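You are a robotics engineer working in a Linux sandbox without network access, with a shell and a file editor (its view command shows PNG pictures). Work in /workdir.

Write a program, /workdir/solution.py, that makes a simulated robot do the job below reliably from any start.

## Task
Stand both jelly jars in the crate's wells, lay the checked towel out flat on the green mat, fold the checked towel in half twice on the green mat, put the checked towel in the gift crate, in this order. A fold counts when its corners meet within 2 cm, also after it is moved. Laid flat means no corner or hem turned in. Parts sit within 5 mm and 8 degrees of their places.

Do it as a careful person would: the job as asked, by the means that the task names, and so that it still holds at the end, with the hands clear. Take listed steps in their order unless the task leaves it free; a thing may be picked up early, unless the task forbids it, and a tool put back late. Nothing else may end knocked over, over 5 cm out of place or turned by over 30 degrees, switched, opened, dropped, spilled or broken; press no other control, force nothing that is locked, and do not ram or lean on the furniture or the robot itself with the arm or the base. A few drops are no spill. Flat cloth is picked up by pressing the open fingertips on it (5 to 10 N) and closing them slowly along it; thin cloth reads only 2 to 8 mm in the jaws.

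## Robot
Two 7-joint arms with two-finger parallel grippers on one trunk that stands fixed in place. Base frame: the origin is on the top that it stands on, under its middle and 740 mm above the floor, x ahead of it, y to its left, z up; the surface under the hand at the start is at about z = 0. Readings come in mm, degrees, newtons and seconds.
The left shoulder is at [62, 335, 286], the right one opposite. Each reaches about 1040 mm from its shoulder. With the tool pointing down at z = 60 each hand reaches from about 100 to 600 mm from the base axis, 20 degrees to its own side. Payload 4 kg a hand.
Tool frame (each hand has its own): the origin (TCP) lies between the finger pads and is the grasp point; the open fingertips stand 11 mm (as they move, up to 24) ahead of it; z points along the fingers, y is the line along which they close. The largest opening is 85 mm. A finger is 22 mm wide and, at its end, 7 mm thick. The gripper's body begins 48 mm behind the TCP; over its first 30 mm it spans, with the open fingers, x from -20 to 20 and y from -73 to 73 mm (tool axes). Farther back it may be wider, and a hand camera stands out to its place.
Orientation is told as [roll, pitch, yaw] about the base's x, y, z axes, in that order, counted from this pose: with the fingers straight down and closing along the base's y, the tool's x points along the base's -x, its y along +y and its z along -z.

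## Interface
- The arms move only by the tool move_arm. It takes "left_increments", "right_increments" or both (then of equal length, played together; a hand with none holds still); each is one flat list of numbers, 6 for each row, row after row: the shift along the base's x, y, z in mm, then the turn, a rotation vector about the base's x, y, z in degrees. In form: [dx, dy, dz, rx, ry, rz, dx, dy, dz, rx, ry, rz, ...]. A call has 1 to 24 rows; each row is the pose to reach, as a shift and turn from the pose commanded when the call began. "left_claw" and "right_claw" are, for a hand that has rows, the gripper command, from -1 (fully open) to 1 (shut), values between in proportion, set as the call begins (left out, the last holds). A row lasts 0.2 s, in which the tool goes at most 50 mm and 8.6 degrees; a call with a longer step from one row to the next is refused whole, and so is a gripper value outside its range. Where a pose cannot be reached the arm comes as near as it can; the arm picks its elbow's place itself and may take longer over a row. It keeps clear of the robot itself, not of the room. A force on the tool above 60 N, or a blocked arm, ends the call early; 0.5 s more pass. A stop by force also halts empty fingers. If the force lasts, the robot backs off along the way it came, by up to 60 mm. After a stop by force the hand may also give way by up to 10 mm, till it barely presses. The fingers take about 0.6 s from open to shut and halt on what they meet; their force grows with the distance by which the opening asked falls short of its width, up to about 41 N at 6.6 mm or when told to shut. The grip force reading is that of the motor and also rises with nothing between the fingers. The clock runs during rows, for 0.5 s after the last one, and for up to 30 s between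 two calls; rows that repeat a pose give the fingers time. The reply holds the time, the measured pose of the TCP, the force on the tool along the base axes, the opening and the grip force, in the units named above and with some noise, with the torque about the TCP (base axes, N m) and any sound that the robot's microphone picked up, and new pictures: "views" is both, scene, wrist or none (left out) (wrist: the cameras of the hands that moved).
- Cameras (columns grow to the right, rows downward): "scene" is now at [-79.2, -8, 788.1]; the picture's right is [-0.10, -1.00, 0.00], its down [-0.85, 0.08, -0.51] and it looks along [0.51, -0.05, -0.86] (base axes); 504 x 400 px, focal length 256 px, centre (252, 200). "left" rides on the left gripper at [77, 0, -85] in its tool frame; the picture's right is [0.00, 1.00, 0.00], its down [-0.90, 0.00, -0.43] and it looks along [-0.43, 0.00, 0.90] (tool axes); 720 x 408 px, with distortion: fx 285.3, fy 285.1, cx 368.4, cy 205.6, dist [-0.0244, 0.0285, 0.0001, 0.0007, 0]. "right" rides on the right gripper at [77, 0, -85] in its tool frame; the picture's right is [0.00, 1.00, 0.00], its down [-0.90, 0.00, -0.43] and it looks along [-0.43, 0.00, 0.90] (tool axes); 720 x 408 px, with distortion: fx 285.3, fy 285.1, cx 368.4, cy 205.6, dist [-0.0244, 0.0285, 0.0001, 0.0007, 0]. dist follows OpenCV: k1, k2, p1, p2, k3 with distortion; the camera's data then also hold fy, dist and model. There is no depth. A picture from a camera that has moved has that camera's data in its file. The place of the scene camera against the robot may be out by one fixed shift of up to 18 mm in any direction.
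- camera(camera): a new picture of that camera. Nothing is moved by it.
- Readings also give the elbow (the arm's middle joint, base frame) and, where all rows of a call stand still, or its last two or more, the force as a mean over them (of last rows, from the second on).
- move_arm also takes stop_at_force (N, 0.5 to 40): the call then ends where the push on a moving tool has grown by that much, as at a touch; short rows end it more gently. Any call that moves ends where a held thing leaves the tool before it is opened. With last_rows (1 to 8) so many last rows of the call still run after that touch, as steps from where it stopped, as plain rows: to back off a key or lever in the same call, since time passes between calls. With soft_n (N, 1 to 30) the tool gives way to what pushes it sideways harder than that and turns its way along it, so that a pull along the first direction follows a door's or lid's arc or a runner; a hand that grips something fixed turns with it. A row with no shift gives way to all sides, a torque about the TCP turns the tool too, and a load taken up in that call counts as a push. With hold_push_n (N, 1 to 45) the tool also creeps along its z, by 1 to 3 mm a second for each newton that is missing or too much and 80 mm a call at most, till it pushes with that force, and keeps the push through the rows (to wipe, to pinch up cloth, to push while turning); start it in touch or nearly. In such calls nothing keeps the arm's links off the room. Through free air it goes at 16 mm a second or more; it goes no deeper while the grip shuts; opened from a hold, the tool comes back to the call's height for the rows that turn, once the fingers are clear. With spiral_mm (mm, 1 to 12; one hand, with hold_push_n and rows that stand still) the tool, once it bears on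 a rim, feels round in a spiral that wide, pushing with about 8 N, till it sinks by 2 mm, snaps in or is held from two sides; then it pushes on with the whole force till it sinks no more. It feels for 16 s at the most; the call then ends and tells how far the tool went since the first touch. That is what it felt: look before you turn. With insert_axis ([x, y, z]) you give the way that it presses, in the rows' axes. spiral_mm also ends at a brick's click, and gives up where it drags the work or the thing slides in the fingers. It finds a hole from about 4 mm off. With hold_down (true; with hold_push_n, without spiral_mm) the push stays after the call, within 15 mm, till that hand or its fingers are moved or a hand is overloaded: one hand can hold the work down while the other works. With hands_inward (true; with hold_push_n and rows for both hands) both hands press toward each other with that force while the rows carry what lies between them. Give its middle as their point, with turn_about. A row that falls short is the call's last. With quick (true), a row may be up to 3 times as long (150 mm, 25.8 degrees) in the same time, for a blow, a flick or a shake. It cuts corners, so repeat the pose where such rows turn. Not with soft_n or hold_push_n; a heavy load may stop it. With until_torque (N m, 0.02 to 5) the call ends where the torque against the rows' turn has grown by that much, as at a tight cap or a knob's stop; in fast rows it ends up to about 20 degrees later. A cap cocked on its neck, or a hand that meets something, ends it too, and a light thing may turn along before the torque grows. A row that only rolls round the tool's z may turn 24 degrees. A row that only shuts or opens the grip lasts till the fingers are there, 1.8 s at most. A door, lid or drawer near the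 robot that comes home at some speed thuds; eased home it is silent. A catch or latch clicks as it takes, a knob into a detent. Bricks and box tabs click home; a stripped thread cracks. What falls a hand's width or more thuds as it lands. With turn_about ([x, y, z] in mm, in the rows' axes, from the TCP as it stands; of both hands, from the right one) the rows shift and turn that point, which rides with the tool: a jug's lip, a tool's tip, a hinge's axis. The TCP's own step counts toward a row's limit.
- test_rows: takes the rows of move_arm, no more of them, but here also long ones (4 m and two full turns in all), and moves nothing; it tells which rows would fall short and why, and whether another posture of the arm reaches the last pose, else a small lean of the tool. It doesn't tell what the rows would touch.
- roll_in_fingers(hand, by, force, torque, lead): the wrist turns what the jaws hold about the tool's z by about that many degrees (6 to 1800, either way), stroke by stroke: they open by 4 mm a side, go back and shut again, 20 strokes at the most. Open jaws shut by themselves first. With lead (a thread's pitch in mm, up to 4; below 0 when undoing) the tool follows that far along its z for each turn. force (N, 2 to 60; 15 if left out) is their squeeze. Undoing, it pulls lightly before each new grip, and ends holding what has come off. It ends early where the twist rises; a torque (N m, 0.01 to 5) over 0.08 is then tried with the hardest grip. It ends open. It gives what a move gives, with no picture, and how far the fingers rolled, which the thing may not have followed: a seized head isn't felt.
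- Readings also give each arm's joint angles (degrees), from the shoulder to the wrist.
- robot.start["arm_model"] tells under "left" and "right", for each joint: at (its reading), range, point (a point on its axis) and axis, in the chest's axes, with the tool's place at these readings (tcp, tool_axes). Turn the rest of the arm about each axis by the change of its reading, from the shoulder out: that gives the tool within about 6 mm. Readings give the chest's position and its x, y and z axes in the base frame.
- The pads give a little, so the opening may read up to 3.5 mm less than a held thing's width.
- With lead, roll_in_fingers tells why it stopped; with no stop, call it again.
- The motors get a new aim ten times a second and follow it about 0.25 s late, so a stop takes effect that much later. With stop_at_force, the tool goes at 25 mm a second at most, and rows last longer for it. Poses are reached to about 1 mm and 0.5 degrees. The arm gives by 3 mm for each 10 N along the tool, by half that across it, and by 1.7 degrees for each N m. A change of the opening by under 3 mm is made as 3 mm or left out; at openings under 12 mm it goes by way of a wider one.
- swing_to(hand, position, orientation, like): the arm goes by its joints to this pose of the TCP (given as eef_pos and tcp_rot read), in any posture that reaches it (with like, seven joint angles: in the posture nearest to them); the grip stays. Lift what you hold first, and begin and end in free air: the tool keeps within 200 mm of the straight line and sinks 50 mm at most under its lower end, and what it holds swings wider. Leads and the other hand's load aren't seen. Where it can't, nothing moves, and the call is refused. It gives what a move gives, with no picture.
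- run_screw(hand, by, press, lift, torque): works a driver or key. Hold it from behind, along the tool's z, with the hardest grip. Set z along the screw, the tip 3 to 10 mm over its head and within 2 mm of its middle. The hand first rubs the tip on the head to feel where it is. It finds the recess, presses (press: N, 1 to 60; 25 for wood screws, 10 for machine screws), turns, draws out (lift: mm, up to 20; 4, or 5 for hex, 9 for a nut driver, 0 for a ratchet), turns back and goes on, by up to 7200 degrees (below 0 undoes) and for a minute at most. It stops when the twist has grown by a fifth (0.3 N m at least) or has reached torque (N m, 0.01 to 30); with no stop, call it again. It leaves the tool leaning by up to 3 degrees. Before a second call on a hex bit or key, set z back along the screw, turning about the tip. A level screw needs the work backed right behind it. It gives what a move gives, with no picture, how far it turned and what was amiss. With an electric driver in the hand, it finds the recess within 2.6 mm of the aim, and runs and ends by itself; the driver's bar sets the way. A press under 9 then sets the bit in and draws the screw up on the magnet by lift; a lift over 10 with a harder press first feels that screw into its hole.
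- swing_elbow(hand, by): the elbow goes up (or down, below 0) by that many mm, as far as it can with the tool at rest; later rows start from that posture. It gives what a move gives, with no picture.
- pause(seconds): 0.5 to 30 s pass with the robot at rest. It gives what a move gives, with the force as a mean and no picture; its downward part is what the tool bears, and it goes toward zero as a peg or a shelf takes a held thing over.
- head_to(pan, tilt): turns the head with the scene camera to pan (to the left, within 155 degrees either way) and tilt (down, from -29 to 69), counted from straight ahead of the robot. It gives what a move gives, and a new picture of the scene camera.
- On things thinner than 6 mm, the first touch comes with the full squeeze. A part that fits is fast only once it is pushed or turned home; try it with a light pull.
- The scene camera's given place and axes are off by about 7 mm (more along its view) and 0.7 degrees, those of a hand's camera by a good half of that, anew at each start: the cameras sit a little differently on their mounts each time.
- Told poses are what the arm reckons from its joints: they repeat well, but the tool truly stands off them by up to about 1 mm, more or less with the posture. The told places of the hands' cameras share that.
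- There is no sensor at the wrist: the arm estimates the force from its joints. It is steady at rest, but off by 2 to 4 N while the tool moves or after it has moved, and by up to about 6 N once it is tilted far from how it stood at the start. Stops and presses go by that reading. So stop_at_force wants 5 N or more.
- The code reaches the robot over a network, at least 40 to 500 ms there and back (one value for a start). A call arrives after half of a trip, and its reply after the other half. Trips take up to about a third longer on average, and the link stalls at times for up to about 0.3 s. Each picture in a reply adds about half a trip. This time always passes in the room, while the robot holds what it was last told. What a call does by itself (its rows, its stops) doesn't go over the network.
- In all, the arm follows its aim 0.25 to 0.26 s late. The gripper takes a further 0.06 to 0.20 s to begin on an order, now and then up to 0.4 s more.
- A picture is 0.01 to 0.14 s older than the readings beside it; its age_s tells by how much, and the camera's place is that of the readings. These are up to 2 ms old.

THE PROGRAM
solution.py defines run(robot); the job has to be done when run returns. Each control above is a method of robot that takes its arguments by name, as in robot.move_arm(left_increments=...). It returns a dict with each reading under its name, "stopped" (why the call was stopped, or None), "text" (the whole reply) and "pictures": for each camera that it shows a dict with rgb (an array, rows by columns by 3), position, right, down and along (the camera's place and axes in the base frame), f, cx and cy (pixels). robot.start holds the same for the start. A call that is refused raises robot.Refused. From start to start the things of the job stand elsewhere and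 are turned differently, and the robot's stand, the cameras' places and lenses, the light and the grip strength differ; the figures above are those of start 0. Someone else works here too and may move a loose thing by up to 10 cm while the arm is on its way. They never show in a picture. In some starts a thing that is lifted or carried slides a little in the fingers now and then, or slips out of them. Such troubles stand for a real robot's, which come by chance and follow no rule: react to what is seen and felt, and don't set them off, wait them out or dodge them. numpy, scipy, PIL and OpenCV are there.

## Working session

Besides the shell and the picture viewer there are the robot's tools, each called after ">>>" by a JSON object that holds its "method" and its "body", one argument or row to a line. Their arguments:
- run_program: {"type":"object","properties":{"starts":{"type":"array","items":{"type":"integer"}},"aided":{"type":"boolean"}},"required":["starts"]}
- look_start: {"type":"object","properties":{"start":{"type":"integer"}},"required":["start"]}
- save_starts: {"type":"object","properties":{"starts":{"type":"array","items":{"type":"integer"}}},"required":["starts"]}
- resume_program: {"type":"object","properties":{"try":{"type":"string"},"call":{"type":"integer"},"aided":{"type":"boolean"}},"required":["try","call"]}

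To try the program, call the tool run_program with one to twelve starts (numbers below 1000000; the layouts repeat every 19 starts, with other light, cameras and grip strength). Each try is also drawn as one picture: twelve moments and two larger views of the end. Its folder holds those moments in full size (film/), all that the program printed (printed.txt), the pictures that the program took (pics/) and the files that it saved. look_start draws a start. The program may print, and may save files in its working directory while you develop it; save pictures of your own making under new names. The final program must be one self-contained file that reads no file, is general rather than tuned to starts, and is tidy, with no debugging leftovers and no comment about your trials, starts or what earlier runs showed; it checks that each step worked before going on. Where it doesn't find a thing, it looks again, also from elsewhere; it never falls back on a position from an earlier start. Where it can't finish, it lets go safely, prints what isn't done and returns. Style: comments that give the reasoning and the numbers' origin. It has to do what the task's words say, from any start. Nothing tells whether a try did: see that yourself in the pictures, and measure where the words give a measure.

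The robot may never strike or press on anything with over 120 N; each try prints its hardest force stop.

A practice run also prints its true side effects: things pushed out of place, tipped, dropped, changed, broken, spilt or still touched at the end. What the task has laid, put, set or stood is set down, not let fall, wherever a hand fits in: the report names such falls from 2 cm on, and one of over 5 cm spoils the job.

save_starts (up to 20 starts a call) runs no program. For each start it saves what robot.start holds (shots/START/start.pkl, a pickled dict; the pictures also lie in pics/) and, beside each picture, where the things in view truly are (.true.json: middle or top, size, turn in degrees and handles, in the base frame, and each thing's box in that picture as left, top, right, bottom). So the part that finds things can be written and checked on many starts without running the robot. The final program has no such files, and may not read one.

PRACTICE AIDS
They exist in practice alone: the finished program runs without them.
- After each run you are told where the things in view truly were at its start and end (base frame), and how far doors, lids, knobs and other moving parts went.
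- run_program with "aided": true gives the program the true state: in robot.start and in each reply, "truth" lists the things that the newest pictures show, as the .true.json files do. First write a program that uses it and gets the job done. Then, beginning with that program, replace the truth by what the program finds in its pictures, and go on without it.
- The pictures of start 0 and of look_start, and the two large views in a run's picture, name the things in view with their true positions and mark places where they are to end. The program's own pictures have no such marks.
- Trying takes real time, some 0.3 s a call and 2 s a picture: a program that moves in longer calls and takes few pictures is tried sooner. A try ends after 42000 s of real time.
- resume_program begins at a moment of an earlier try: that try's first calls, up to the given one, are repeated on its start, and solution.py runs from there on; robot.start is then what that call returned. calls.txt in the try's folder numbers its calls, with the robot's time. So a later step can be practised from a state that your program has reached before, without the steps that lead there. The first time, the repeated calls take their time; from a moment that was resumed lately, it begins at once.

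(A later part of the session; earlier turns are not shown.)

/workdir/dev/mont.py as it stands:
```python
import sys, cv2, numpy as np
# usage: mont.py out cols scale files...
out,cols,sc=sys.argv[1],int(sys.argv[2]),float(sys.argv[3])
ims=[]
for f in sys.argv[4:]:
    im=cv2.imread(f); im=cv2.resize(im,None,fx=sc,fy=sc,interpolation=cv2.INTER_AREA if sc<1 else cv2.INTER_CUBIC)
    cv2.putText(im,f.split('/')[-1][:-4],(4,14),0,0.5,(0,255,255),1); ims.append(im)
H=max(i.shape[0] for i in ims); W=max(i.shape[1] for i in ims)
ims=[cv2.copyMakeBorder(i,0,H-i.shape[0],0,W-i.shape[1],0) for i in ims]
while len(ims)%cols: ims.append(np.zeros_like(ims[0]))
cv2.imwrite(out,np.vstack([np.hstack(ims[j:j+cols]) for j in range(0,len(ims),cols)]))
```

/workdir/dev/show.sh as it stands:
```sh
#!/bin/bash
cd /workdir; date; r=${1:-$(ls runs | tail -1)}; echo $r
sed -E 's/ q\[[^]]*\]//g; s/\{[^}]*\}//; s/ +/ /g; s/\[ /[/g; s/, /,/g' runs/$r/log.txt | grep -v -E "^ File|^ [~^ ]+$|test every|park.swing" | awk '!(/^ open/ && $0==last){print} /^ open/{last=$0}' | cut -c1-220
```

>>> {"method": "run_program", "body": {
  "starts": [209,210,212,213,215,217,218,219,220,221,223,225],
  "aided": true
}}

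```text
start 209: the program ran to its end; ended at 158 s after 65 calls; force stops 0; side effects: none; picture: runs/072_start209/film.png
truly, at the start (base frame, mm): cactus jelly jar middle [569.0, 264.0, 41.0], turned -40.0 degrees; cactus jelly jar middle [441.0, 357.0, 41.0], turned 64.0 degrees; checked towel middle [578.0, -309.0, 25.0], its own corners [[684.0, -408.0, 25.0], [593.0, -399.0, 1.0], [488.0, -209.0, 1.0], [617.0, -369.0, 46.0]], 19% lying open; green mat top [285.0, -220.0, 2.0], turned 90.0 degrees; gift crate top [269.0, 185.0, 5.0], turned 90.0 degrees; gift crate middle [303.0, 185.0, 20.0], turned 90.0 degrees
truly, at the end (base frame, mm): cactus jelly jar middle [569.0, 264.0, 41.0], turned -40.0 degrees; cactus jelly jar middle [441.0, 357.0, 41.0], turned 64.0 degrees; checked towel middle [578.0, -309.0, 25.0], its own corners [[684.0, -408.0, 25.0], [593.0, -399.0, 1.0], [488.0, -209.0, 1.0], [617.0, -369.0, 46.0]], 19% lying open; green mat top [285.0, -220.0, 2.0], turned 90.0 degrees; gift crate top [269.0, 185.0, 5.0], turned 90.0 degrees; gift crate middle [303.0, 185.0, 20.0], turned 90.0 degrees
k0 | Trying a jar again: the jar is not where it was seen | Trying a jar again: the jar is not where it was seen | Trying a jar again: the jar is not where it was seen | Trying a jar again: the jar is not where it was seen | Trying a jar again: the jar is not where it was seen | Trying a jar again: the jar is not where it was seen | Trying a jar again: the jar is not where it was seen | Not done: a jar is not in its well | sim 158s wall 421s

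start 210: the program ran to its end; ended at 444 s after 183 calls; force stops 0; side effects: none; picture: runs/072_start210/film.png
truly, at the start (base frame, mm): cactus jelly jar middle [537.0, 324.0, 41.0], turned -132.0 degrees; cactus jelly jar middle [447.0, 370.0, 41.0], turned 177.0 degrees; checked towel middle [593.0, -257.0, 26.0], its own corners [[711.0, -332.0, 23.0], [637.0, -345.0, 1.0], [519.0, -190.0, 2.0], [674.0, -308.0, 37.0]], 19% lying open; green mat top [285.0, -220.0, 2.0], turned 90.0 degrees; gift crate top [269.0, 185.0, 5.0], turned 90.0 degrees; gift crate middle [303.0, 185.0, 20.0], turned 90.0 degrees
truly, at the end (base frame, mm): cactus jelly jar middle [440.0, 118.0, 46.0], turned -130.0 degrees; cactus jelly jar middle [439.0, 251.0, 46.0], turned 172.0 degrees; checked towel middle [387.0, -246.0, 9.0], its own corners [[446.0, -120.0, 3.0], [450.0, -121.0, 6.0], [432.0, -132.0, 7.0], [433.0, -299.0, 8.0]], 29% lying open; green mat top [285.0, -220.0, 2.0], turned 90.0 degrees; gift crate top [269.0, 185.0, 5.0], turned 90.0 degrees; gift crate middle [303.0, 185.0, 20.0], turned 90.0 degrees
k1 | 0.18 | 0.51 | 0.47 | Trying the towel again: the fingers shut on nothing | 0.47 | 0.53 | 0.80 | 0.89 | 0.99 | 0.45 | 0.28 | Beginning the towel again: the fold is not even | Not done: the towel is not folded in the crate | sim 444s wall 2470s

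start 212: the program ran to its end; ended at 665 s after 261 calls; force stops 0; side effects: none; picture: runs/072_start212/film.png
truly, at the start (base frame, mm): cactus jelly jar middle [414.0, 348.0, 41.0], turned -21.0 degrees; cactus jelly jar middle [305.0, 411.0, 41.0], turned -103.0 degrees; checked towel middle [564.0, -214.0, 24.0], its own corners [[678.0, -309.0, 15.0], [581.0, -306.0, 11.0], [468.0, -123.0, 3.0], [620.0, -260.0, 58.0]], 20% lying open; green mat top [285.0, -220.0, 2.0], turned 90.0 degrees; gift crate top [269.0, 185.0, 5.0], turned 90.0 degrees; gift crate middle [303.0, 185.0, 20.0], turned 90.0 degrees
truly, at the end (base frame, mm): cactus jelly jar middle [415.0, 349.0, 46.0], turned -27.0 degrees; cactus jelly jar middle [456.0, 220.0, 46.0], turned -104.0 degrees; checked towel middle [542.0, -195.0, 5.0], its own corners [[465.0, -56.0, 13.0], [529.0, 9.0, 22.0], [385.0, -343.0, 3.0], [573.0, -414.0, 25.0]], 55% lying open; green mat top [285.0, -220.0, 2.0], turned 90.0 degrees; gift crate top [272.0, 234.0, 5.0], turned 107.0 degrees; gift crate middle [305.0, 244.0, 20.0], turned 107.0 degrees
k3 | Trying a jar again: the jar does not go into its well | Trying a jar again: the jar is not where it was seen | 0.20 | 0.54 | 0.83 | 0.85 | 0.76 | 0.80 | 0.85 | 0.82 | 0.82 | Trying the towel again: the towel slipped from the fingers | 0.37 | 0.53 | Trying the towel again: the towel slipped from the fingers | 0.38 | Not done: the towel does not lie flat | sim 665s wall 4145s

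start 213: the program ran to its end; ended at 470 s after 193 calls; force stops 0; side effects: none; picture: runs/072_start213/film.png
truly, at the start (base frame, mm): cactus jelly jar middle [558.0, 291.0, 41.0], turned 145.0 degrees; cactus jelly jar middle [402.0, 381.0, 41.0], turned -11.0 degrees; checked towel middle [635.0, -311.0, 22.0], its own corners [[725.0, -433.0, 18.0], [639.0, -435.0, 1.0], [592.0, -214.0, 1.0], [697.0, -307.0, 3.0]], 21% lying open; green mat top [285.0, -270.0, 2.0], turned 90.0 degrees; gift crate top [269.0, 135.0, 5.0], turned 90.0 degrees; gift crate middle [303.0, 135.0, 20.0], turned 90.0 degrees
truly, at the end (base frame, mm): cactus jelly jar middle [439.0, 68.0, 46.0], turned 149.0 degrees; cactus jelly jar middle [439.0, 202.0, 46.0], turned -19.0 degrees; checked towel middle [289.0, 139.0, 26.0], its own corners [[376.0, 96.0, 12.0], [385.0, 158.0, 6.0], [299.0, 151.0, 6.0], [363.0, 112.0, 13.0]], 23% lying open; green mat top [285.0, -270.0, 2.0], turned 90.0 degrees; gift crate top [269.0, 135.0, 5.0], turned 90.0 degrees; gift crate middle [303.0, 135.0, 20.0], turned 90.0 degrees
k4 | 0.20 | 0.41 | 0.51 | 0.68 | 0.63 | 0.95 | 0.92 | 0.99 | 0.46 | 0.24[56,55,103,5] | END 95 | sim 470s wall 2754s

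start 215: the program ran to its end; ended at 351 s after 144 calls; force stops 0; side effects: none; picture: runs/072_start215/film.png
truly, at the start (base frame, mm): cactus jelly jar middle [602.0, 305.0, 41.0], turned 139.0 degrees; cactus jelly jar middle [216.0, 349.0, 41.0], turned 72.0 degrees; checked towel middle [526.0, -273.0, 22.0], its own corners [[584.0, -413.0, 12.0], [505.0, -369.0, 3.0], [470.0, -180.0, 3.0], [582.0, -290.0, 43.0]], 22% lying open; green mat top [285.0, -220.0, 2.0], turned 90.0 degrees; gift crate top [269.0, 185.0, 5.0], turned 90.0 degrees; gift crate middle [303.0, 185.0, 20.0], turned 90.0 degrees
truly, at the end (base frame, mm): cactus jelly jar middle [439.0, 117.0, 46.0], turned 143.0 degrees; cactus jelly jar middle [439.0, 252.0, 46.0], turned 66.0 degrees; checked towel middle [259.0, 197.0, 12.0], its own corners [[385.0, 181.0, 13.0], [361.0, 149.0, 18.0], [366.0, 157.0, 8.0], [368.0, 137.0, 6.0]], 26% lying open; green mat top [285.0, -220.0, 2.0], turned 90.0 degrees; gift crate top [269.0, 185.0, 5.0], turned 90.0 degrees; gift crate middle [303.0, 185.0, 20.0], turned 90.0 degrees
k6 | 0.22 | 0.47 | 0.83 | 0.86 | 0.99 | 0.45 | 0.23[44,32,22,8] | END 48 | sim 351s wall 1937s

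start 217: the program ran to its end; ended at 432 s after 177 calls; force stops 0; side effects: none; picture: runs/072_start217/film.png
truly, at the start (base frame, mm): cactus jelly jar middle [602.0, 107.0, 41.0], turned -107.0 degrees; cactus jelly jar middle [385.0, 293.0, 41.0], turned -155.0 degrees; checked towel middle [609.0, -328.0, 17.0], its own corners [[696.0, -443.0, 1.0], [609.0, -446.0, 1.0], [575.0, -245.0, 1.0], [663.0, -223.0, 1.0]], 29% lying open; green mat top [285.0, -320.0, 2.0], turned 90.0 degrees; gift crate top [269.0, 85.0, 5.0], turned 90.0 degrees; gift crate middle [303.0, 85.0, 20.0], turned 90.0 degrees
truly, at the end (base frame, mm): cactus jelly jar middle [438.0, 18.0, 46.0], turned -84.0 degrees; cactus jelly jar middle [440.0, 153.0, 46.0], turned -147.0 degrees; checked towel middle [379.0, -324.0, 7.0], its own corners [[430.0, -195.0, 10.0], [446.0, -226.0, 11.0], [440.0, -225.0, 6.0], [448.0, -239.0, 4.0]], 27% lying open; green mat top [285.0, -320.0, 2.0], turned 90.0 degrees; gift crate top [269.0, 85.0, 5.0], turned 90.0 degrees; gift crate middle [303.0, 85.0, 20.0], turned 90.0 degrees
k8 | 0.28 | 0.37 | 0.44 | 0.39 | 0.48 | 0.92 | 0.96 | 1.00 | 0.46 | 0.25[48,8,35,16] | Beginning the towel again: the fold is not even | Not done: the towel is not folded in the crate | sim 432s wall 2522s

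start 218: the program ran to its end; ended at 451 s after 180 calls; force stops 0; side effects: none; picture: runs/072_start218/film.png
truly, at the start (base frame, mm): cactus jelly jar middle [477.0, 364.0, 41.0], turned 172.0 degrees; cactus jelly jar middle [312.0, 368.0, 41.0], turned -85.0 degrees; checked towel middle [553.0, -285.0, 24.0], its own corners [[637.0, -416.0, 14.0], [543.0, -401.0, 1.0], [441.0, -173.0, 3.0], [610.0, -253.0, 54.0]], 23% lying open; green mat top [285.0, -220.0, 2.0], turned 90.0 degrees; gift crate top [269.0, 185.0, 5.0], turned 90.0 degrees; gift crate middle [303.0, 185.0, 20.0], turned 90.0 degrees
truly, at the end (base frame, mm): cactus jelly jar middle [439.0, 118.0, 46.0], turned 167.0 degrees; cactus jelly jar middle [441.0, 250.0, 46.0], turned -93.0 degrees; checked towel middle [384.0, -238.0, 9.0], its own corners [[496.0, -241.0, 2.0], [393.0, -130.0, 7.0], [446.0, -119.0, 4.0], [444.0, -121.0, 3.0]], 29% lying open; green mat top [285.0, -220.0, 2.0], turned 90.0 degrees; gift crate top [269.0, 185.0, 5.0], turned 90.0 degrees; gift crate middle [303.0, 185.0, 20.0], turned 90.0 degrees
k9 | 0.23 | 0.57 | 0.88 | Trying the towel again: the towel slipped from the fingers | 0.34 | 0.53 | 0.93 | 0.94 | 0.98 | 0.47 | 0.27 | Beginning the towel again: the fold is not even | Not done: the towel is not folded in the crate | sim 451s wall 2485s

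start 219: the program ran to its end; ended at 343 s after 125 calls; force stops 0; side effects: none; picture: runs/072_start219/film.png
truly, at the start (base frame, mm): cactus jelly jar middle [503.0, 331.0, 41.0], turned -52.0 degrees; cactus jelly jar middle [343.0, 267.0, 41.0], turned 154.0 degrees; checked towel middle [579.0, -367.0, 21.0], its own corners [[683.0, -474.0, 15.0], [629.0, -474.0, 19.0], [497.0, -275.0, 1.0], [633.0, -388.0, 48.0]], 23% lying open; green mat top [285.0, -320.0, 2.0], turned 90.0 degrees; gift crate top [269.0, 85.0, 5.0], turned 90.0 degrees; gift crate middle [303.0, 85.0, 20.0], turned 90.0 degrees
truly, at the end (base frame, mm): cactus jelly jar middle [440.0, 153.0, 46.0], turned -52.0 degrees; cactus jelly jar middle [439.0, 18.0, 46.0], turned 168.0 degrees; checked towel middle [387.0, -338.0, 10.0], its own corners [[444.0, -221.0, 3.0], [445.0, -229.0, 11.0], [441.0, -217.0, 22.0], [467.0, -366.0, 8.0]], 28% lying open; green mat top [285.0, -320.0, 2.0], turned 90.0 degrees; gift crate top [269.0, 85.0, 5.0], turned 90.0 degrees; gift crate middle [303.0, 85.0, 20.0], turned 90.0 degrees
k10 | 0.22 | 0.50 | 0.71 | 0.94 | 0.98 | 0.45 | 0.26 | Beginning the towel again: the fold is not even | Not done: the towel is not folded in the crate | sim 343s wall 1851s

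start 220: the program ran to its end; ended at 537 s after 218 calls; force stops 0; side effects: none; picture: runs/072_start220/film.png
truly, at the start (base frame, mm): cactus jelly jar middle [503.0, 233.0, 41.0], turned 82.0 degrees; cactus jelly jar middle [267.0, 314.0, 41.0], turned -141.0 degrees; checked towel middle [531.0, -277.0, 20.0], its own corners [[663.0, -339.0, 12.0], [572.0, -372.0, 1.0], [395.0, -269.0, 3.0], [617.0, -300.0, 25.0]], 23% lying open; green mat top [235.0, -270.0, 2.0], turned 90.0 degrees; gift crate top [219.0, 135.0, 5.0], turned 90.0 degrees; gift crate middle [253.0, 135.0, 20.0], turned 90.0 degrees
truly, at the end (base frame, mm): cactus jelly jar middle [387.0, 68.0, 46.0], turned 95.0 degrees; cactus jelly jar middle [389.0, 203.0, 46.0], turned -140.0 degrees; checked towel middle [276.0, -262.0, 3.0], its own corners [[129.0, -51.0, 12.0], [421.0, -45.0, 12.0], [424.0, -478.0, 6.0], [128.0, -478.0, 3.0]], 100% lying open; green mat top [235.0, -270.0, 2.0], turned 90.0 degrees; gift crate top [219.0, 135.0, 5.0], turned 90.0 degrees; gift crate middle [253.0, 135.0, 20.0], turned 90.0 degrees
k11 | 0.23 | 0.58 | 0.70 | 0.87 | 0.79 | 0.83 | 0.85 | 0.97 | 1.00 | 0.99 | 1.00 | 0.99 | Not done: the towel does not lie flat | sim 537s wall 3283s

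start 221: the program ran to its end; ended at 483 s after 206 calls; force stops 0; side effects: none; picture: runs/072_start221/film.png
truly, at the start (base frame, mm): cactus jelly jar middle [502.0, 411.0, 41.0], turned 110.0 degrees; cactus jelly jar middle [402.0, 355.0, 41.0], turned 73.0 degrees; checked towel middle [536.0, -251.0, 18.0], its own corners [[594.0, -391.0, 25.0], [531.0, -359.0, 6.0], [516.0, -159.0, 1.0], [619.0, -147.0, 1.0]], 24% lying open; green mat top [285.0, -220.0, 2.0], turned 90.0 degrees; gift crate top [269.0, 185.0, 5.0], turned 90.0 degrees; gift crate middle [303.0, 185.0, 20.0], turned 90.0 degrees
truly, at the end (base frame, mm): cactus jelly jar middle [440.0, 252.0, 46.0], turned 101.0 degrees; cactus jelly jar middle [439.0, 117.0, 46.0], turned 37.0 degrees; checked towel middle [380.0, -241.0, 7.0], its own corners [[437.0, -115.0, 20.0], [330.0, -332.0, 23.0], [442.0, -122.0, 3.0], [441.0, -125.0, 5.0]], 28% lying open; green mat top [285.0, -220.0, 2.0], turned 90.0 degrees; gift crate top [269.0, 185.0, 5.0], turned 90.0 degrees; gift crate middle [303.0, 185.0, 20.0], turned 90.0 degrees
k12 | Trying a jar again: stopped in row 2 (left hand): the held thing left the tool; the commanded pose is now the  | 0.23 | 0.50 | 0.56 | 0.54 | 0.58 | 0.55 | 0.90 | 0.87 | 0.97 | 0.45 | 0.25 | Beginning the towel again: the fold is not even | Not done: the towel is not folded in the crate | sim 483s wall 2952s

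start 223: the program ran to its end; ended at 509 s after 193 calls; force stops 0; side effects: none; picture: runs/072_start223/film.png
truly, at the start (base frame, mm): cactus jelly jar middle [352.0, 363.0, 41.0], turned 134.0 degrees; cactus jelly jar middle [241.0, 369.0, 41.0], turned 99.0 degrees; checked towel middle [567.0, -307.0, 21.0], its own corners [[688.0, -391.0, 6.0], [610.0, -407.0, 1.0], [472.0, -226.0, 1.0], [613.0, -372.0, 38.0]], 21% lying open; green mat top [235.0, -270.0, 2.0], turned 90.0 degrees; gift crate top [219.0, 135.0, 5.0], turned 90.0 degrees; gift crate middle [253.0, 135.0, 20.0], turned 90.0 degrees
truly, at the end (base frame, mm): cactus jelly jar middle [391.0, 67.0, 46.0], turned 171.0 degrees; cactus jelly jar middle [391.0, 201.0, 46.0], turned 88.0 degrees; checked towel middle [274.0, -264.0, 4.0], its own corners [[416.0, -485.0, 3.0], [122.0, -468.0, 5.0], [126.0, -50.0, 4.0], [420.0, -48.0, 6.0]], 97% lying open; green mat top [235.0, -270.0, 2.0], turned 90.0 degrees; gift crate top [219.0, 135.0, 5.0], turned 90.0 degrees; gift crate middle [253.0, 135.0, 20.0], turned 90.0 degrees
k14 | 0.21 | 0.59 | 0.87 | 0.90 | 0.99 | 0.94 | 0.97 | 0.97 | 0.97 | 0.95 | 0.98 | 0.96 | Not done: the towel does not lie flat | sim 509s wall 2547s

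start 225: the program ran to its end; ended at 387 s after 146 calls; force stops 0; side effects: none; picture: runs/072_start225/film.png
truly, at the start (base frame, mm): cactus jelly jar middle [236.0, 285.0, 41.0], turned 85.0 degrees; cactus jelly jar middle [469.0, 362.0, 41.0], turned 150.0 degrees; checked towel middle [536.0, -354.0, 20.0], its own corners [[625.0, -412.0, 1.0], [514.0, -468.0, 1.0], [469.0, -250.0, 1.0], [627.0, -359.0, 1.0]], 22% lying open; green mat top [235.0, -270.0, 2.0], turned 90.0 degrees; gift crate top [219.0, 135.0, 5.0], turned 90.0 degrees; gift crate middle [253.0, 135.0, 20.0], turned 90.0 degrees
truly, at the end (base frame, mm): cactus jelly jar middle [390.0, 68.0, 46.0], turned 100.0 degrees; cactus jelly jar middle [390.0, 202.0, 46.0], turned 146.0 degrees; checked towel middle [328.0, -388.0, 2.0], its own corners [[391.0, -586.0, -32.0], [385.0, -583.0, -30.0], [394.0, -170.0, 3.0], [394.0, -173.0, 5.0]], 49% lying open; green mat top [235.0, -270.0, 2.0], turned 90.0 degrees; gift crate top [219.0, 135.0, 5.0], turned 90.0 degrees; gift crate middle [253.0, 135.0, 20.0], turned 90.0 degrees
k16 | 0.21 | 0.39 | 0.77 | 0.96 | 0.99 | 0.89 | 0.98 | 0.45 | Beginning the towel again: the towel slipped from the fingers | Not done: the towel is not folded in the crate | sim 386s wall 2065s
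```

```bash
cd /workdir; for s in 210 213 215 217 218 219 221 225; do python3 dev/folds.py 072_start$s | grep -v -E "stow|straddle" | tail -n +6 | cut -c1-120 | sed "1i $s $(grep -o 'overhang [0-9]*' runs/072_start$s/log.txt) $(grep 'NOTE survey' runs/072_start$s/log.txt | grep -o -E '[-0-9.]+$' | cut -c1-6)" | sed -E 's/ +/ /g; s/fold_(across|lengthw)[a-z]* //' | sed -n '1p;4,9p'; done
```

```text
210 overhang 37 -299.1
 look [[148,-320,-25],[149,-322,-23],[165,99,7],[161,100,3]] r3 l6 max424
 169 w76.0 [[148,-320,-25],[149,-322,-23],[165,99,7],[161,100,3]] r3 l6 max424
 170 w76.0 [[148,-320,-25],[145,-331,1],[165,99,7],[161,100,3]] r28 l6 max432
 173 w2.0 [[148,-320,-26],[144,-330,-5],[165,99,7],[161,100,3]] r24 l6 max431
 174 w2.0 [[150,-111,13],[148,-7,140],[165,99,7],[161,100,3]] r164 l6 max213
 175 w2.0 [[148,-78,8],[145,87,7],[165,99,7],[161,100,3]] r166 l6 max180
213 overhang 30 -300.5
 look [[158,-314,-28],[161,-312,-21],[160,100,5],[157,102,5]] r8 l4 max418
 158 w76.4 [[158,-314,-28],[161,-312,-21],[160,100,5],[157,102,5]] r8 l4 max418
 159 w76.4 [[144,-322,-18],[150,-318,-13],[160,100,5],[157,102,5]] r9 l4 max426
 162 w2.7 [[133,-300,-30],[137,-326,-15],[161,86,5],[158,89,5]] r30 l4 max417
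 163 w2.7 [[105,-62,100],[129,-52,153],[161,85,5],[158,89,5]] r59 l5 max207
 164 w2.7 [[138,35,10],[133,64,31],[161,85,6],[158,89,5]] r36 l5 max58
215 overhang 35 -298.9
 look [[155,-313,-30],[157,-319,-26],[161,98,7],[157,99,6]] r7 l4 max420
 110 w76.3 [[155,-313,-30],[157,-319,-26],[161,98,7],[157,99,6]] r7 l4 max420
 111 w76.3 [[144,-322,-23],[146,-328,-16],[161,97,7],[157,99,6]] r9 l5 max429
 114 w2.8 [[138,-308,-32],[141,-326,-27],[161,88,6],[156,93,7]] r19 l7 max422
 115 w2.4 [[139,-68,146],[142,-62,144],[161,88,6],[156,93,7]] r7 l7 max214
 116 w2.4 [[139,61,26],[151,59,30],[163,89,4],[157,94,4]] r13 l8 max44
217 overhang 31 -301.4
 look [[159,-316,-25],[160,-318,-26],[159,97,7],[157,102,8]] r2 l5 max422
 163 w76.3 [[159,-316,-25],[160,-318,-26],[159,97,7],[157,102,8]] r2 l5 max422
 164 w76.3 [[147,-319,-18],[140,-325,-15],[159,97,8],[157,102,8]] r10 l5 max429
 167 w2.8 [[146,-313,-27],[132,-346,0],[160,81,4],[155,95,8]] r45 l15 max443
 168 w2.8 [[135,-69,148],[128,-40,183],[160,81,4],[155,95,8]] r46 l15 max223
 169 w2.8 [[150,85,40],[137,89,50],[162,81,7],[155,95,8]] r17 l16 max50
218 overhang 33 -298.8
 look [[155,-315,-33],[163,-321,-19],[162,101,4],[160,99,3]] r17 l3 max424
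 164 w76.3 [[155,-316,-33],[163,-321,-19],[162,101,4],[160,99,3]] r17 l3 max424
 165 w76.3 [[155,-312,-34],[156,-327,-13],[162,101,4],[160,99,3]] r26 l3 max429
 168 w1.6 [[155,-311,-34],[155,-327,-12],[162,101,4],[160,99,3]] r27 l3 max429
 169 w1.6 [[185,-41,8],[148,10,138],[162,101,4],[160,99,3]] r145 l3 max163
 170 w1.6 [[212,-20,2],[109,92,7],[162,101,4],[160,99,3]] r153 l3 max153
219 overhang 34 -301.2
 look [[158,-312,-29],[161,-316,-25],[159,96,14],[159,102,3]] r6 l13 max420
 111 w76.4 [[158,-312,-29],[161,-316,-25],[159,96,14],[159,102,3]] r6 l13 max420
 112 w76.4 [[158,-312,-30],[150,-324,-13],[159,96,14],[159,102,3]] r22 l13 max427
 115 w2.3 [[158,-308,-32],[149,-329,-17],[160,91,13],[159,100,3]] r27 l13 max431
 116 w2.3 [[170,-51,19],[159,-13,149],[160,91,13],[159,101,3]] r136 l14 max186
 117 w2.3 [[182,-44,8],[158,80,30],[160,91,14],[159,101,3]] r129 l15 max148
221 overhang 36 -297.4
 look [[158,-316,-30],[158,-321,-24],[157,96,5],[157,99,3]] r8 l4 max422
 192 w76.5 [[158,-316,-29],[158,-321,-24],[157,96,5],[157,99,3]] r7 l4 max422
 193 w76.5 [[142,-317,-23],[145,-323,-16],[157,96,5],[157,99,3]] r10 l4 max424
 196 w10.9 [[143,-329,-15],[151,-334,-8],[157,95,5],[157,99,3]] r12 l4 max434
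 197 w10.9 [[39,-142,12],[131,-68,154],[157,95,5],[157,99,3]] r185 l4 max269
 198 w10.4 [[45,-110,23],[151,104,30],[156,96,5],[157,99,3]] r240 l4 max240
225 overhang 35 -300.9
 look [[150,-313,-30],[157,-317,-32],[159,97,5],[159,100,3]] r8 l4 max418
 137 w76.0 [[150,-313,-30],[157,-317,-32],[159,97,5],[159,100,3]] r8 l4 max418
 138 w76.0 [[148,-316,-28],[151,-333,-13],[159,97,5],[159,100,3]] r23 l4 max433
 141 w0.0 [[150,-313,-30],[156,-316,-32],[159,97,5],[159,100,3]] r7 l4 max417
 142 w0.0 [[150,-313,-30],[156,-316,-32],[159,97,5],[159,100,3]] r7 l4 max417
```

```bash
cd /workdir && python3 dev/mont.py view/m.png 4 0.5 $(for s in 210 213 215 217 218 219 221 225; do ls runs/072_start$s/p*fold_across_right.png | sed -n '2p;3p'; done)
```

```text
(no output)
```

View /workdir/view/m.png

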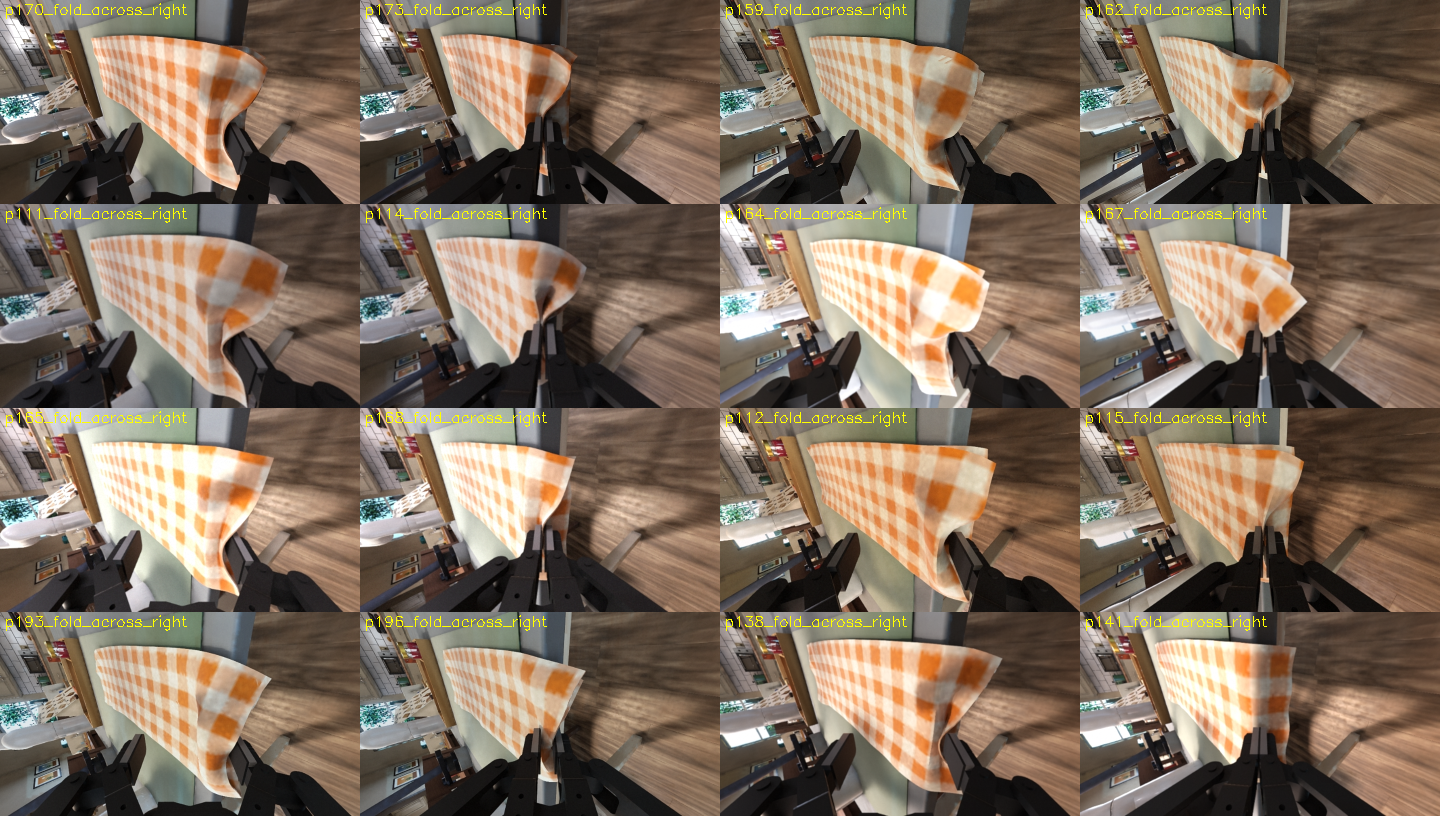

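```bash
cd /workdir && dev/show.sh 072_start209 | sed -n '2,22p' | cut -c1-210; dev/show.sh 072_start212 | sed -n '6,50p' | grep -v -E "park|test" | cut -c1-150; python3 dev/mont.py view/m.png 3 0.6 $(ls runs/072_start209/p*_left.png | sed -n '3,8p') $(ls runs/072_start212/p*_left.png | sed -n '3,11p')
```

```text
072_start209
3 look.try_move t 16.5 l:[420.3 269.7 341. -0. 21.9 -0.1] F[1.4,1.0,-1.5] w85.3 r:[421.1 -270.3 341.6 -0.1 21.7 0.1] F[-0.7,0.6,-2.6] w85.3 
4 look.try_move t 22.5 l:[399.2 223.6 292.3 159.3 -4.6 -0.1] F[0.0,-0.2,-0.6] w85.3 r:[400.1 -280.2 292.3 -159.3 -4.5 -0.1] F[0.2,1.2,1.4] w85.3 
5 look.try_move t 24.4 l:[385.6 195. 262.7 179.9 -8.2 0. ] F[0.3,1.2,-1.1] w85.3 r:[388.3 -286. 262.2 -180. -8. -0.1] F[-0.9,1.0,1.5] w85.3 
NOTE survey [np.float64(157.0),np.float64(102.0)] [284.5 -220.1 0. ] [302.8 185.6 -0.1] -299.1506611540732
6 look.try_move t 28.9 l:[400.1 244.8 298.2 180.1 -11.9 -0.3] F[1.2,-0.4,-1.2] w85.3 r:[419.1 -380.2 260. -90.2 -0.1 -0.2] F[-1.7,2.3,-0.9] w85.3 
7 stand_both.pick t 32.2 l:[569. 263.9 159.7 172.1 0.1 0.2] F[0.6,0.6,-0.8] w85.3 
8 stand_both.pick t 33.8 l:[565. 265.2 86.4 172.1 0.1 0.2] F[1.2,0.2,-0.4] w85.3 
9 stand_both.pick t 36.1 l:[565.9 264.6 260.1 172.1 -0.4 -0.4] F[0.7,0.9,-2.0] w85.3 
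10 stand_both.pick t 38.1 l:[569.6 264.9 85.6 172.1 0.1 0.1] F[1.2,0.0,-1.4] w85.3 
11 stand_both.pick t 40.5 l:[568.7 265.2 260.7 172.1 0.1 0.1] F[1.2,0.6,-0.6] w85.3 
PRINT Trying a jar again: the jar is not where it was seen
12 let_go.try_move t 42.3 l:[568.8 265.1 260.3 172.1 0.1 0.1] F[1.0,0.6,-0.6] w78.3 
13 let_go.try_move t 43.6 l:[568.3 265.2 139.8 172. 0.2 0.1] F[0.4,1.3,-1.7] w78.3 
14 look.try_move t 46.3 l:[400.3 244.5 298.5 180.1 -12.2 0.1] F[1.1,0.5,-1.5] w85.3 r:[420.1 -379.7 259.7 -89.7 0.1 0.3] F[-0.4,2.1,-0.8] w85.3 
15 stand_both.pick t 49.5 l:[570.3 264.9 159.5 171.9 -0.1 0. ] F[0.4,0.5,-0.5] w85.3 
16 stand_both.pick t 51.1 l:[565. 264.6 86.6 171.9 0.1 -0. ] F[-0.2,0.7,-0.5] w85.3 
17 stand_both.pick t 53.5 l:[565.5 264.9 260.6 172.5 -0.1 0. ] F[1.7,0.9,-2.1] w85.3 
18 stand_both.pick t 55.5 l:[569.4 264. 84.8 172. 0.2 -0. ] F[0.6,0.3,-1.9] w85.3 
19 stand_both.pick t 57.9 l:[568.9 264.9 260.5 172. -0. -0.1] F[-0.7,1.5,-0.3] w85.3 
20 stand_both.pick t 59.9 l:[570.6 264.3 85.6 172. -0. -0. ] F[0.6,0.7,-1.4] w85.3 
NOTE survey [np.float64(131.0),np.float64(89.0)] [283.4 -220.1 -0.2] [303.3 185.7 -0.2] -297.90019730697423
6 look.try_move t 26.5 l:[400.7 244.9 298.2 180.1 -11.9 0.1] F[-0.4,0.2,-0.4] w85.2 r:[419.5 -380.5 259.2 -90. 0. -0.1] F[1.5,1.3,-0.4] w85.2 
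7 look.try_move t 31.4 l:[330. 337.1 310.8 89.9 0. 10. ] F[0.1,-0.9,0.4] w85.2 r:[420.1 -380.2 260. -90. -0. -0. ] F[1.5,-0.2,0.4] w85.2 
8 stand_both.pick t 36.3 l:[415.3 348.2 159.6 182.1 -0.1 -0. ] F[-0.6,-0.6,1.1] w85.2 
9 stand_both.pick t 38.0 l:[413.3 348.2 85.9 182.1 -0.1 -0. ] F[-0.1,0.4,0.5] w85.2 
10 stand_both.pick t 40.9 l:[414. 348.1 41. 182.1 -0.1 -0. ] F[0.1,0.2,0.7] w85.2 
11 stand_both.pick t 42.8 l:[414.1 348.4 41.1 182.1 -0.1 -0. ] F[0.7,-0.5,0.2] w56.0 
12 stand_both.seat t 43.9 l:[413.8 348.8 95.3 182.1 0.1 0. ] F[0.8,-0.4,-2.5] w56.0 
13 stand_both.seat t 46.0 l:[439.4 118.2 97.6 180. -0.1 -0.3] F[-3.2,1.9,7.7] w52.8 
14 stand_both.seat t 47.2 l:[439.5 118.4 97.6 179.7 -0.1 0. ] F[-5.4,3.4,16.1] w52.8 
15 stand_both.seat t 48.4 STOP stopped in row 2 (left hand): the force on the tool changed l:[439.5 117.6 97.7 179.6 0.1 0.2] F[-1.4,1.1,2.8] w52.8 
16 stand_both.seat t 49.3 l:[439.9 117.9 97.6 179.5 0. 0.2] F[-6.1,0.4,12.7] w52.8 
17 stand_both.seat t 50.4 l:[440. 117.9 97.6 179.7 -1.1 0.3] F[-0.3,0.5,17.3] w52.8 
18 stand_both.seat t 51.6 STOP stopped in row 2 (left hand): the force on the tool changed l:[438.7 119. 97.7 179.8 -0.5 -0.1] F[-1.6,0.4,2.2] w52.8 
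19 stand_both.seat t 52.5 l:[438.4 119.1 97.6 179.8 -0.5 -0.1] F[1.4,1.3,10.1] w52.8 
20 stand_both.seat t 53.7 l:[438.5 118.9 97.6 179.8 0.5 -0.3] F[-7.4,3.0,20.9] w52.8 
21 stand_both.seat t 54.9 STOP stopped in row 2 (left hand): the force on the tool changed l:[439. 118.8 97.7 179.8 0.5 -0.1] F[-1.6,0.2,2.3] w52.8 
22 stand_both.seat t 55.8 l:[442.5 118.1 97.5 179.3 0. 0.2] F[-6.7,-0.7,13.0] w52.8 
23 stand_both.seat t 57.9 l:[414.8 349.2 90.4 182.2 -0.4 -0.2] F[0.4,-1.3,-2.6] w52.0 
PRINT Trying a jar again: the jar does not go into its well
24 let_go.try_move t 60.1 STOP stopped in row 5 (left hand): the force on the tool changed l:[416.5 349.6 64.7 182.2 -0.4 -0. ] F[0.1,0.6,-2.8] w51.6 
25 let_go.try_move t 61.8 l:[415.4 349.4 64.7 182.2 -0.4 -0. ] F[0.9,0.5,0.6] w78.4 
26 let_go.try_move t 63.0 l:[416. 349.4 140.5 182.2 -0.6 -0.1] F[0.0,-0.1,-0.6] w78.4 
27 look.try_move t 65.5 l:[401.1 245. 297.5 180.1 -11.7 0.4] F[0.2,0.9,0.0] w85.2 r:[420. -380.5 260.1 -90. -0. -0. ] F[1.7,-0.5,0.5] w85.2 
28 look.try_move t 70.4 l:[329.3 337.5 310.2 89.9 -0.3 9.9] F[-1.0,-0.5,0.4] w85.2 r:[420.2 -379.1 260.1 -90. -0. -0. ] F[1.6,-0.3,1.3] w85.2 
29 stand_both.pick t 75.3 l:[416.3 351. 160. 182.7 0.2 0.1] F[-0.2,0.0,-0.5] w85.2 
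30 stand_both.pick t 77.0 l:[411.9 349.8 86.4 182.4 -0.2 0.1] F[0.2,0.4,0.3] w85.2 
31 stand_both.pick t 79.5 l:[412.7 349.1 260. 182.3 -0.2 0.1] F[0.7,0.4,-1.0] w85.2 
32 stand_both.pick t 81.6 l:[413.7 350.3 85.9 182.3 0.1 -0.4] F[0.4,0.1,0.9] w85.2 
33 stand_both.pick t 84.1 l:[412.9 349.6 260.2 182.3 0.2 0.1] F[0.0,0.8,0.6] w85.2 
34 stand_both.pick t 86.2 l:[413.7 350.1 85.5 182.6 0.1 0.1] F[-0.6,0.0,0.7] w85.2 
35 stand_both.pick t 88.7 l:[413.3 349.3 260.7 182.6 -0.2 0.1] F[0.1,-0.5,0.6] w85.2 
36 stand_both.pick t 90.8 l:[413.8 349.9 86.2 182.1 -0.2 -0.4] F[0.8,-0.3,0.4] w85.2 
PRINT Trying a jar again: the jar is not where it was seen
37 let_go.try_move t 92.7 l:[413.6 350. 85.9 182.1 -0.3 -0.4] F[0.6,0.0,0.4] w78.4 
38 let_go.try_move t 93.9 l:[414. 349.8 140. 182.1 -0.4 -0.4] F[-0.1,-0.5,0.5] w78.4 
39 look.try_move t 96.5 l:[384.1 342.8 298.4 180.3 -11.6 0.3] F[0.5,0.4,-0.7] w85.2 r:[420.1 -380.2 260. -90. -0. -0. ] F[1.1,-0.5,1.6] w85.2 
40 stand_both.pick t 99.8 l:[305.9 413.2 159.8 197.5 1.8 0.4] F[1.3,0.4,0.8] w85.2 
41 stand_both.pick t 101.5 l:[304. 410.8 86. 197.5 2.1 1. ] F[0.0,-0.4,1.0] w85.2 
42 stand_both.pick t 104.5 l:[303.2 411.2 40.6 197.5 2.1 0.4] F[-0.5,0.7,1.3] w85.2 
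43 stand_both.pick t 106.4 l:[303.8 411.2 40.5 197.5 1.8 0.5] F[1.2,-0.2,1.1] w55.6 
44 stand_both.seat t 107.9 l:[304. 411.3 142.2 197.5 1.8 0.5] F[0.5,0.4,-2.5] w55.6 
45 stand_both.seat t 110.8 l:[454.9 220.3 141.3 196.2 1.8 0.6] F[0.1,0.6,-1.8] w55.6 
46 stand_both.seat t 112.1 l:[455.2 219.6 92.3 196.7 1.6 0.1] F[0.1,0.4,-1.6] w55.6 
47 stand_both.seat t 115.1 STOP stopped in row 7 (left hand): the force on the tool changed l:[454.8 219.3 45.6 196.3 1.8 0.6] F[-0.9,-0.6,-2.0] w55.6
```

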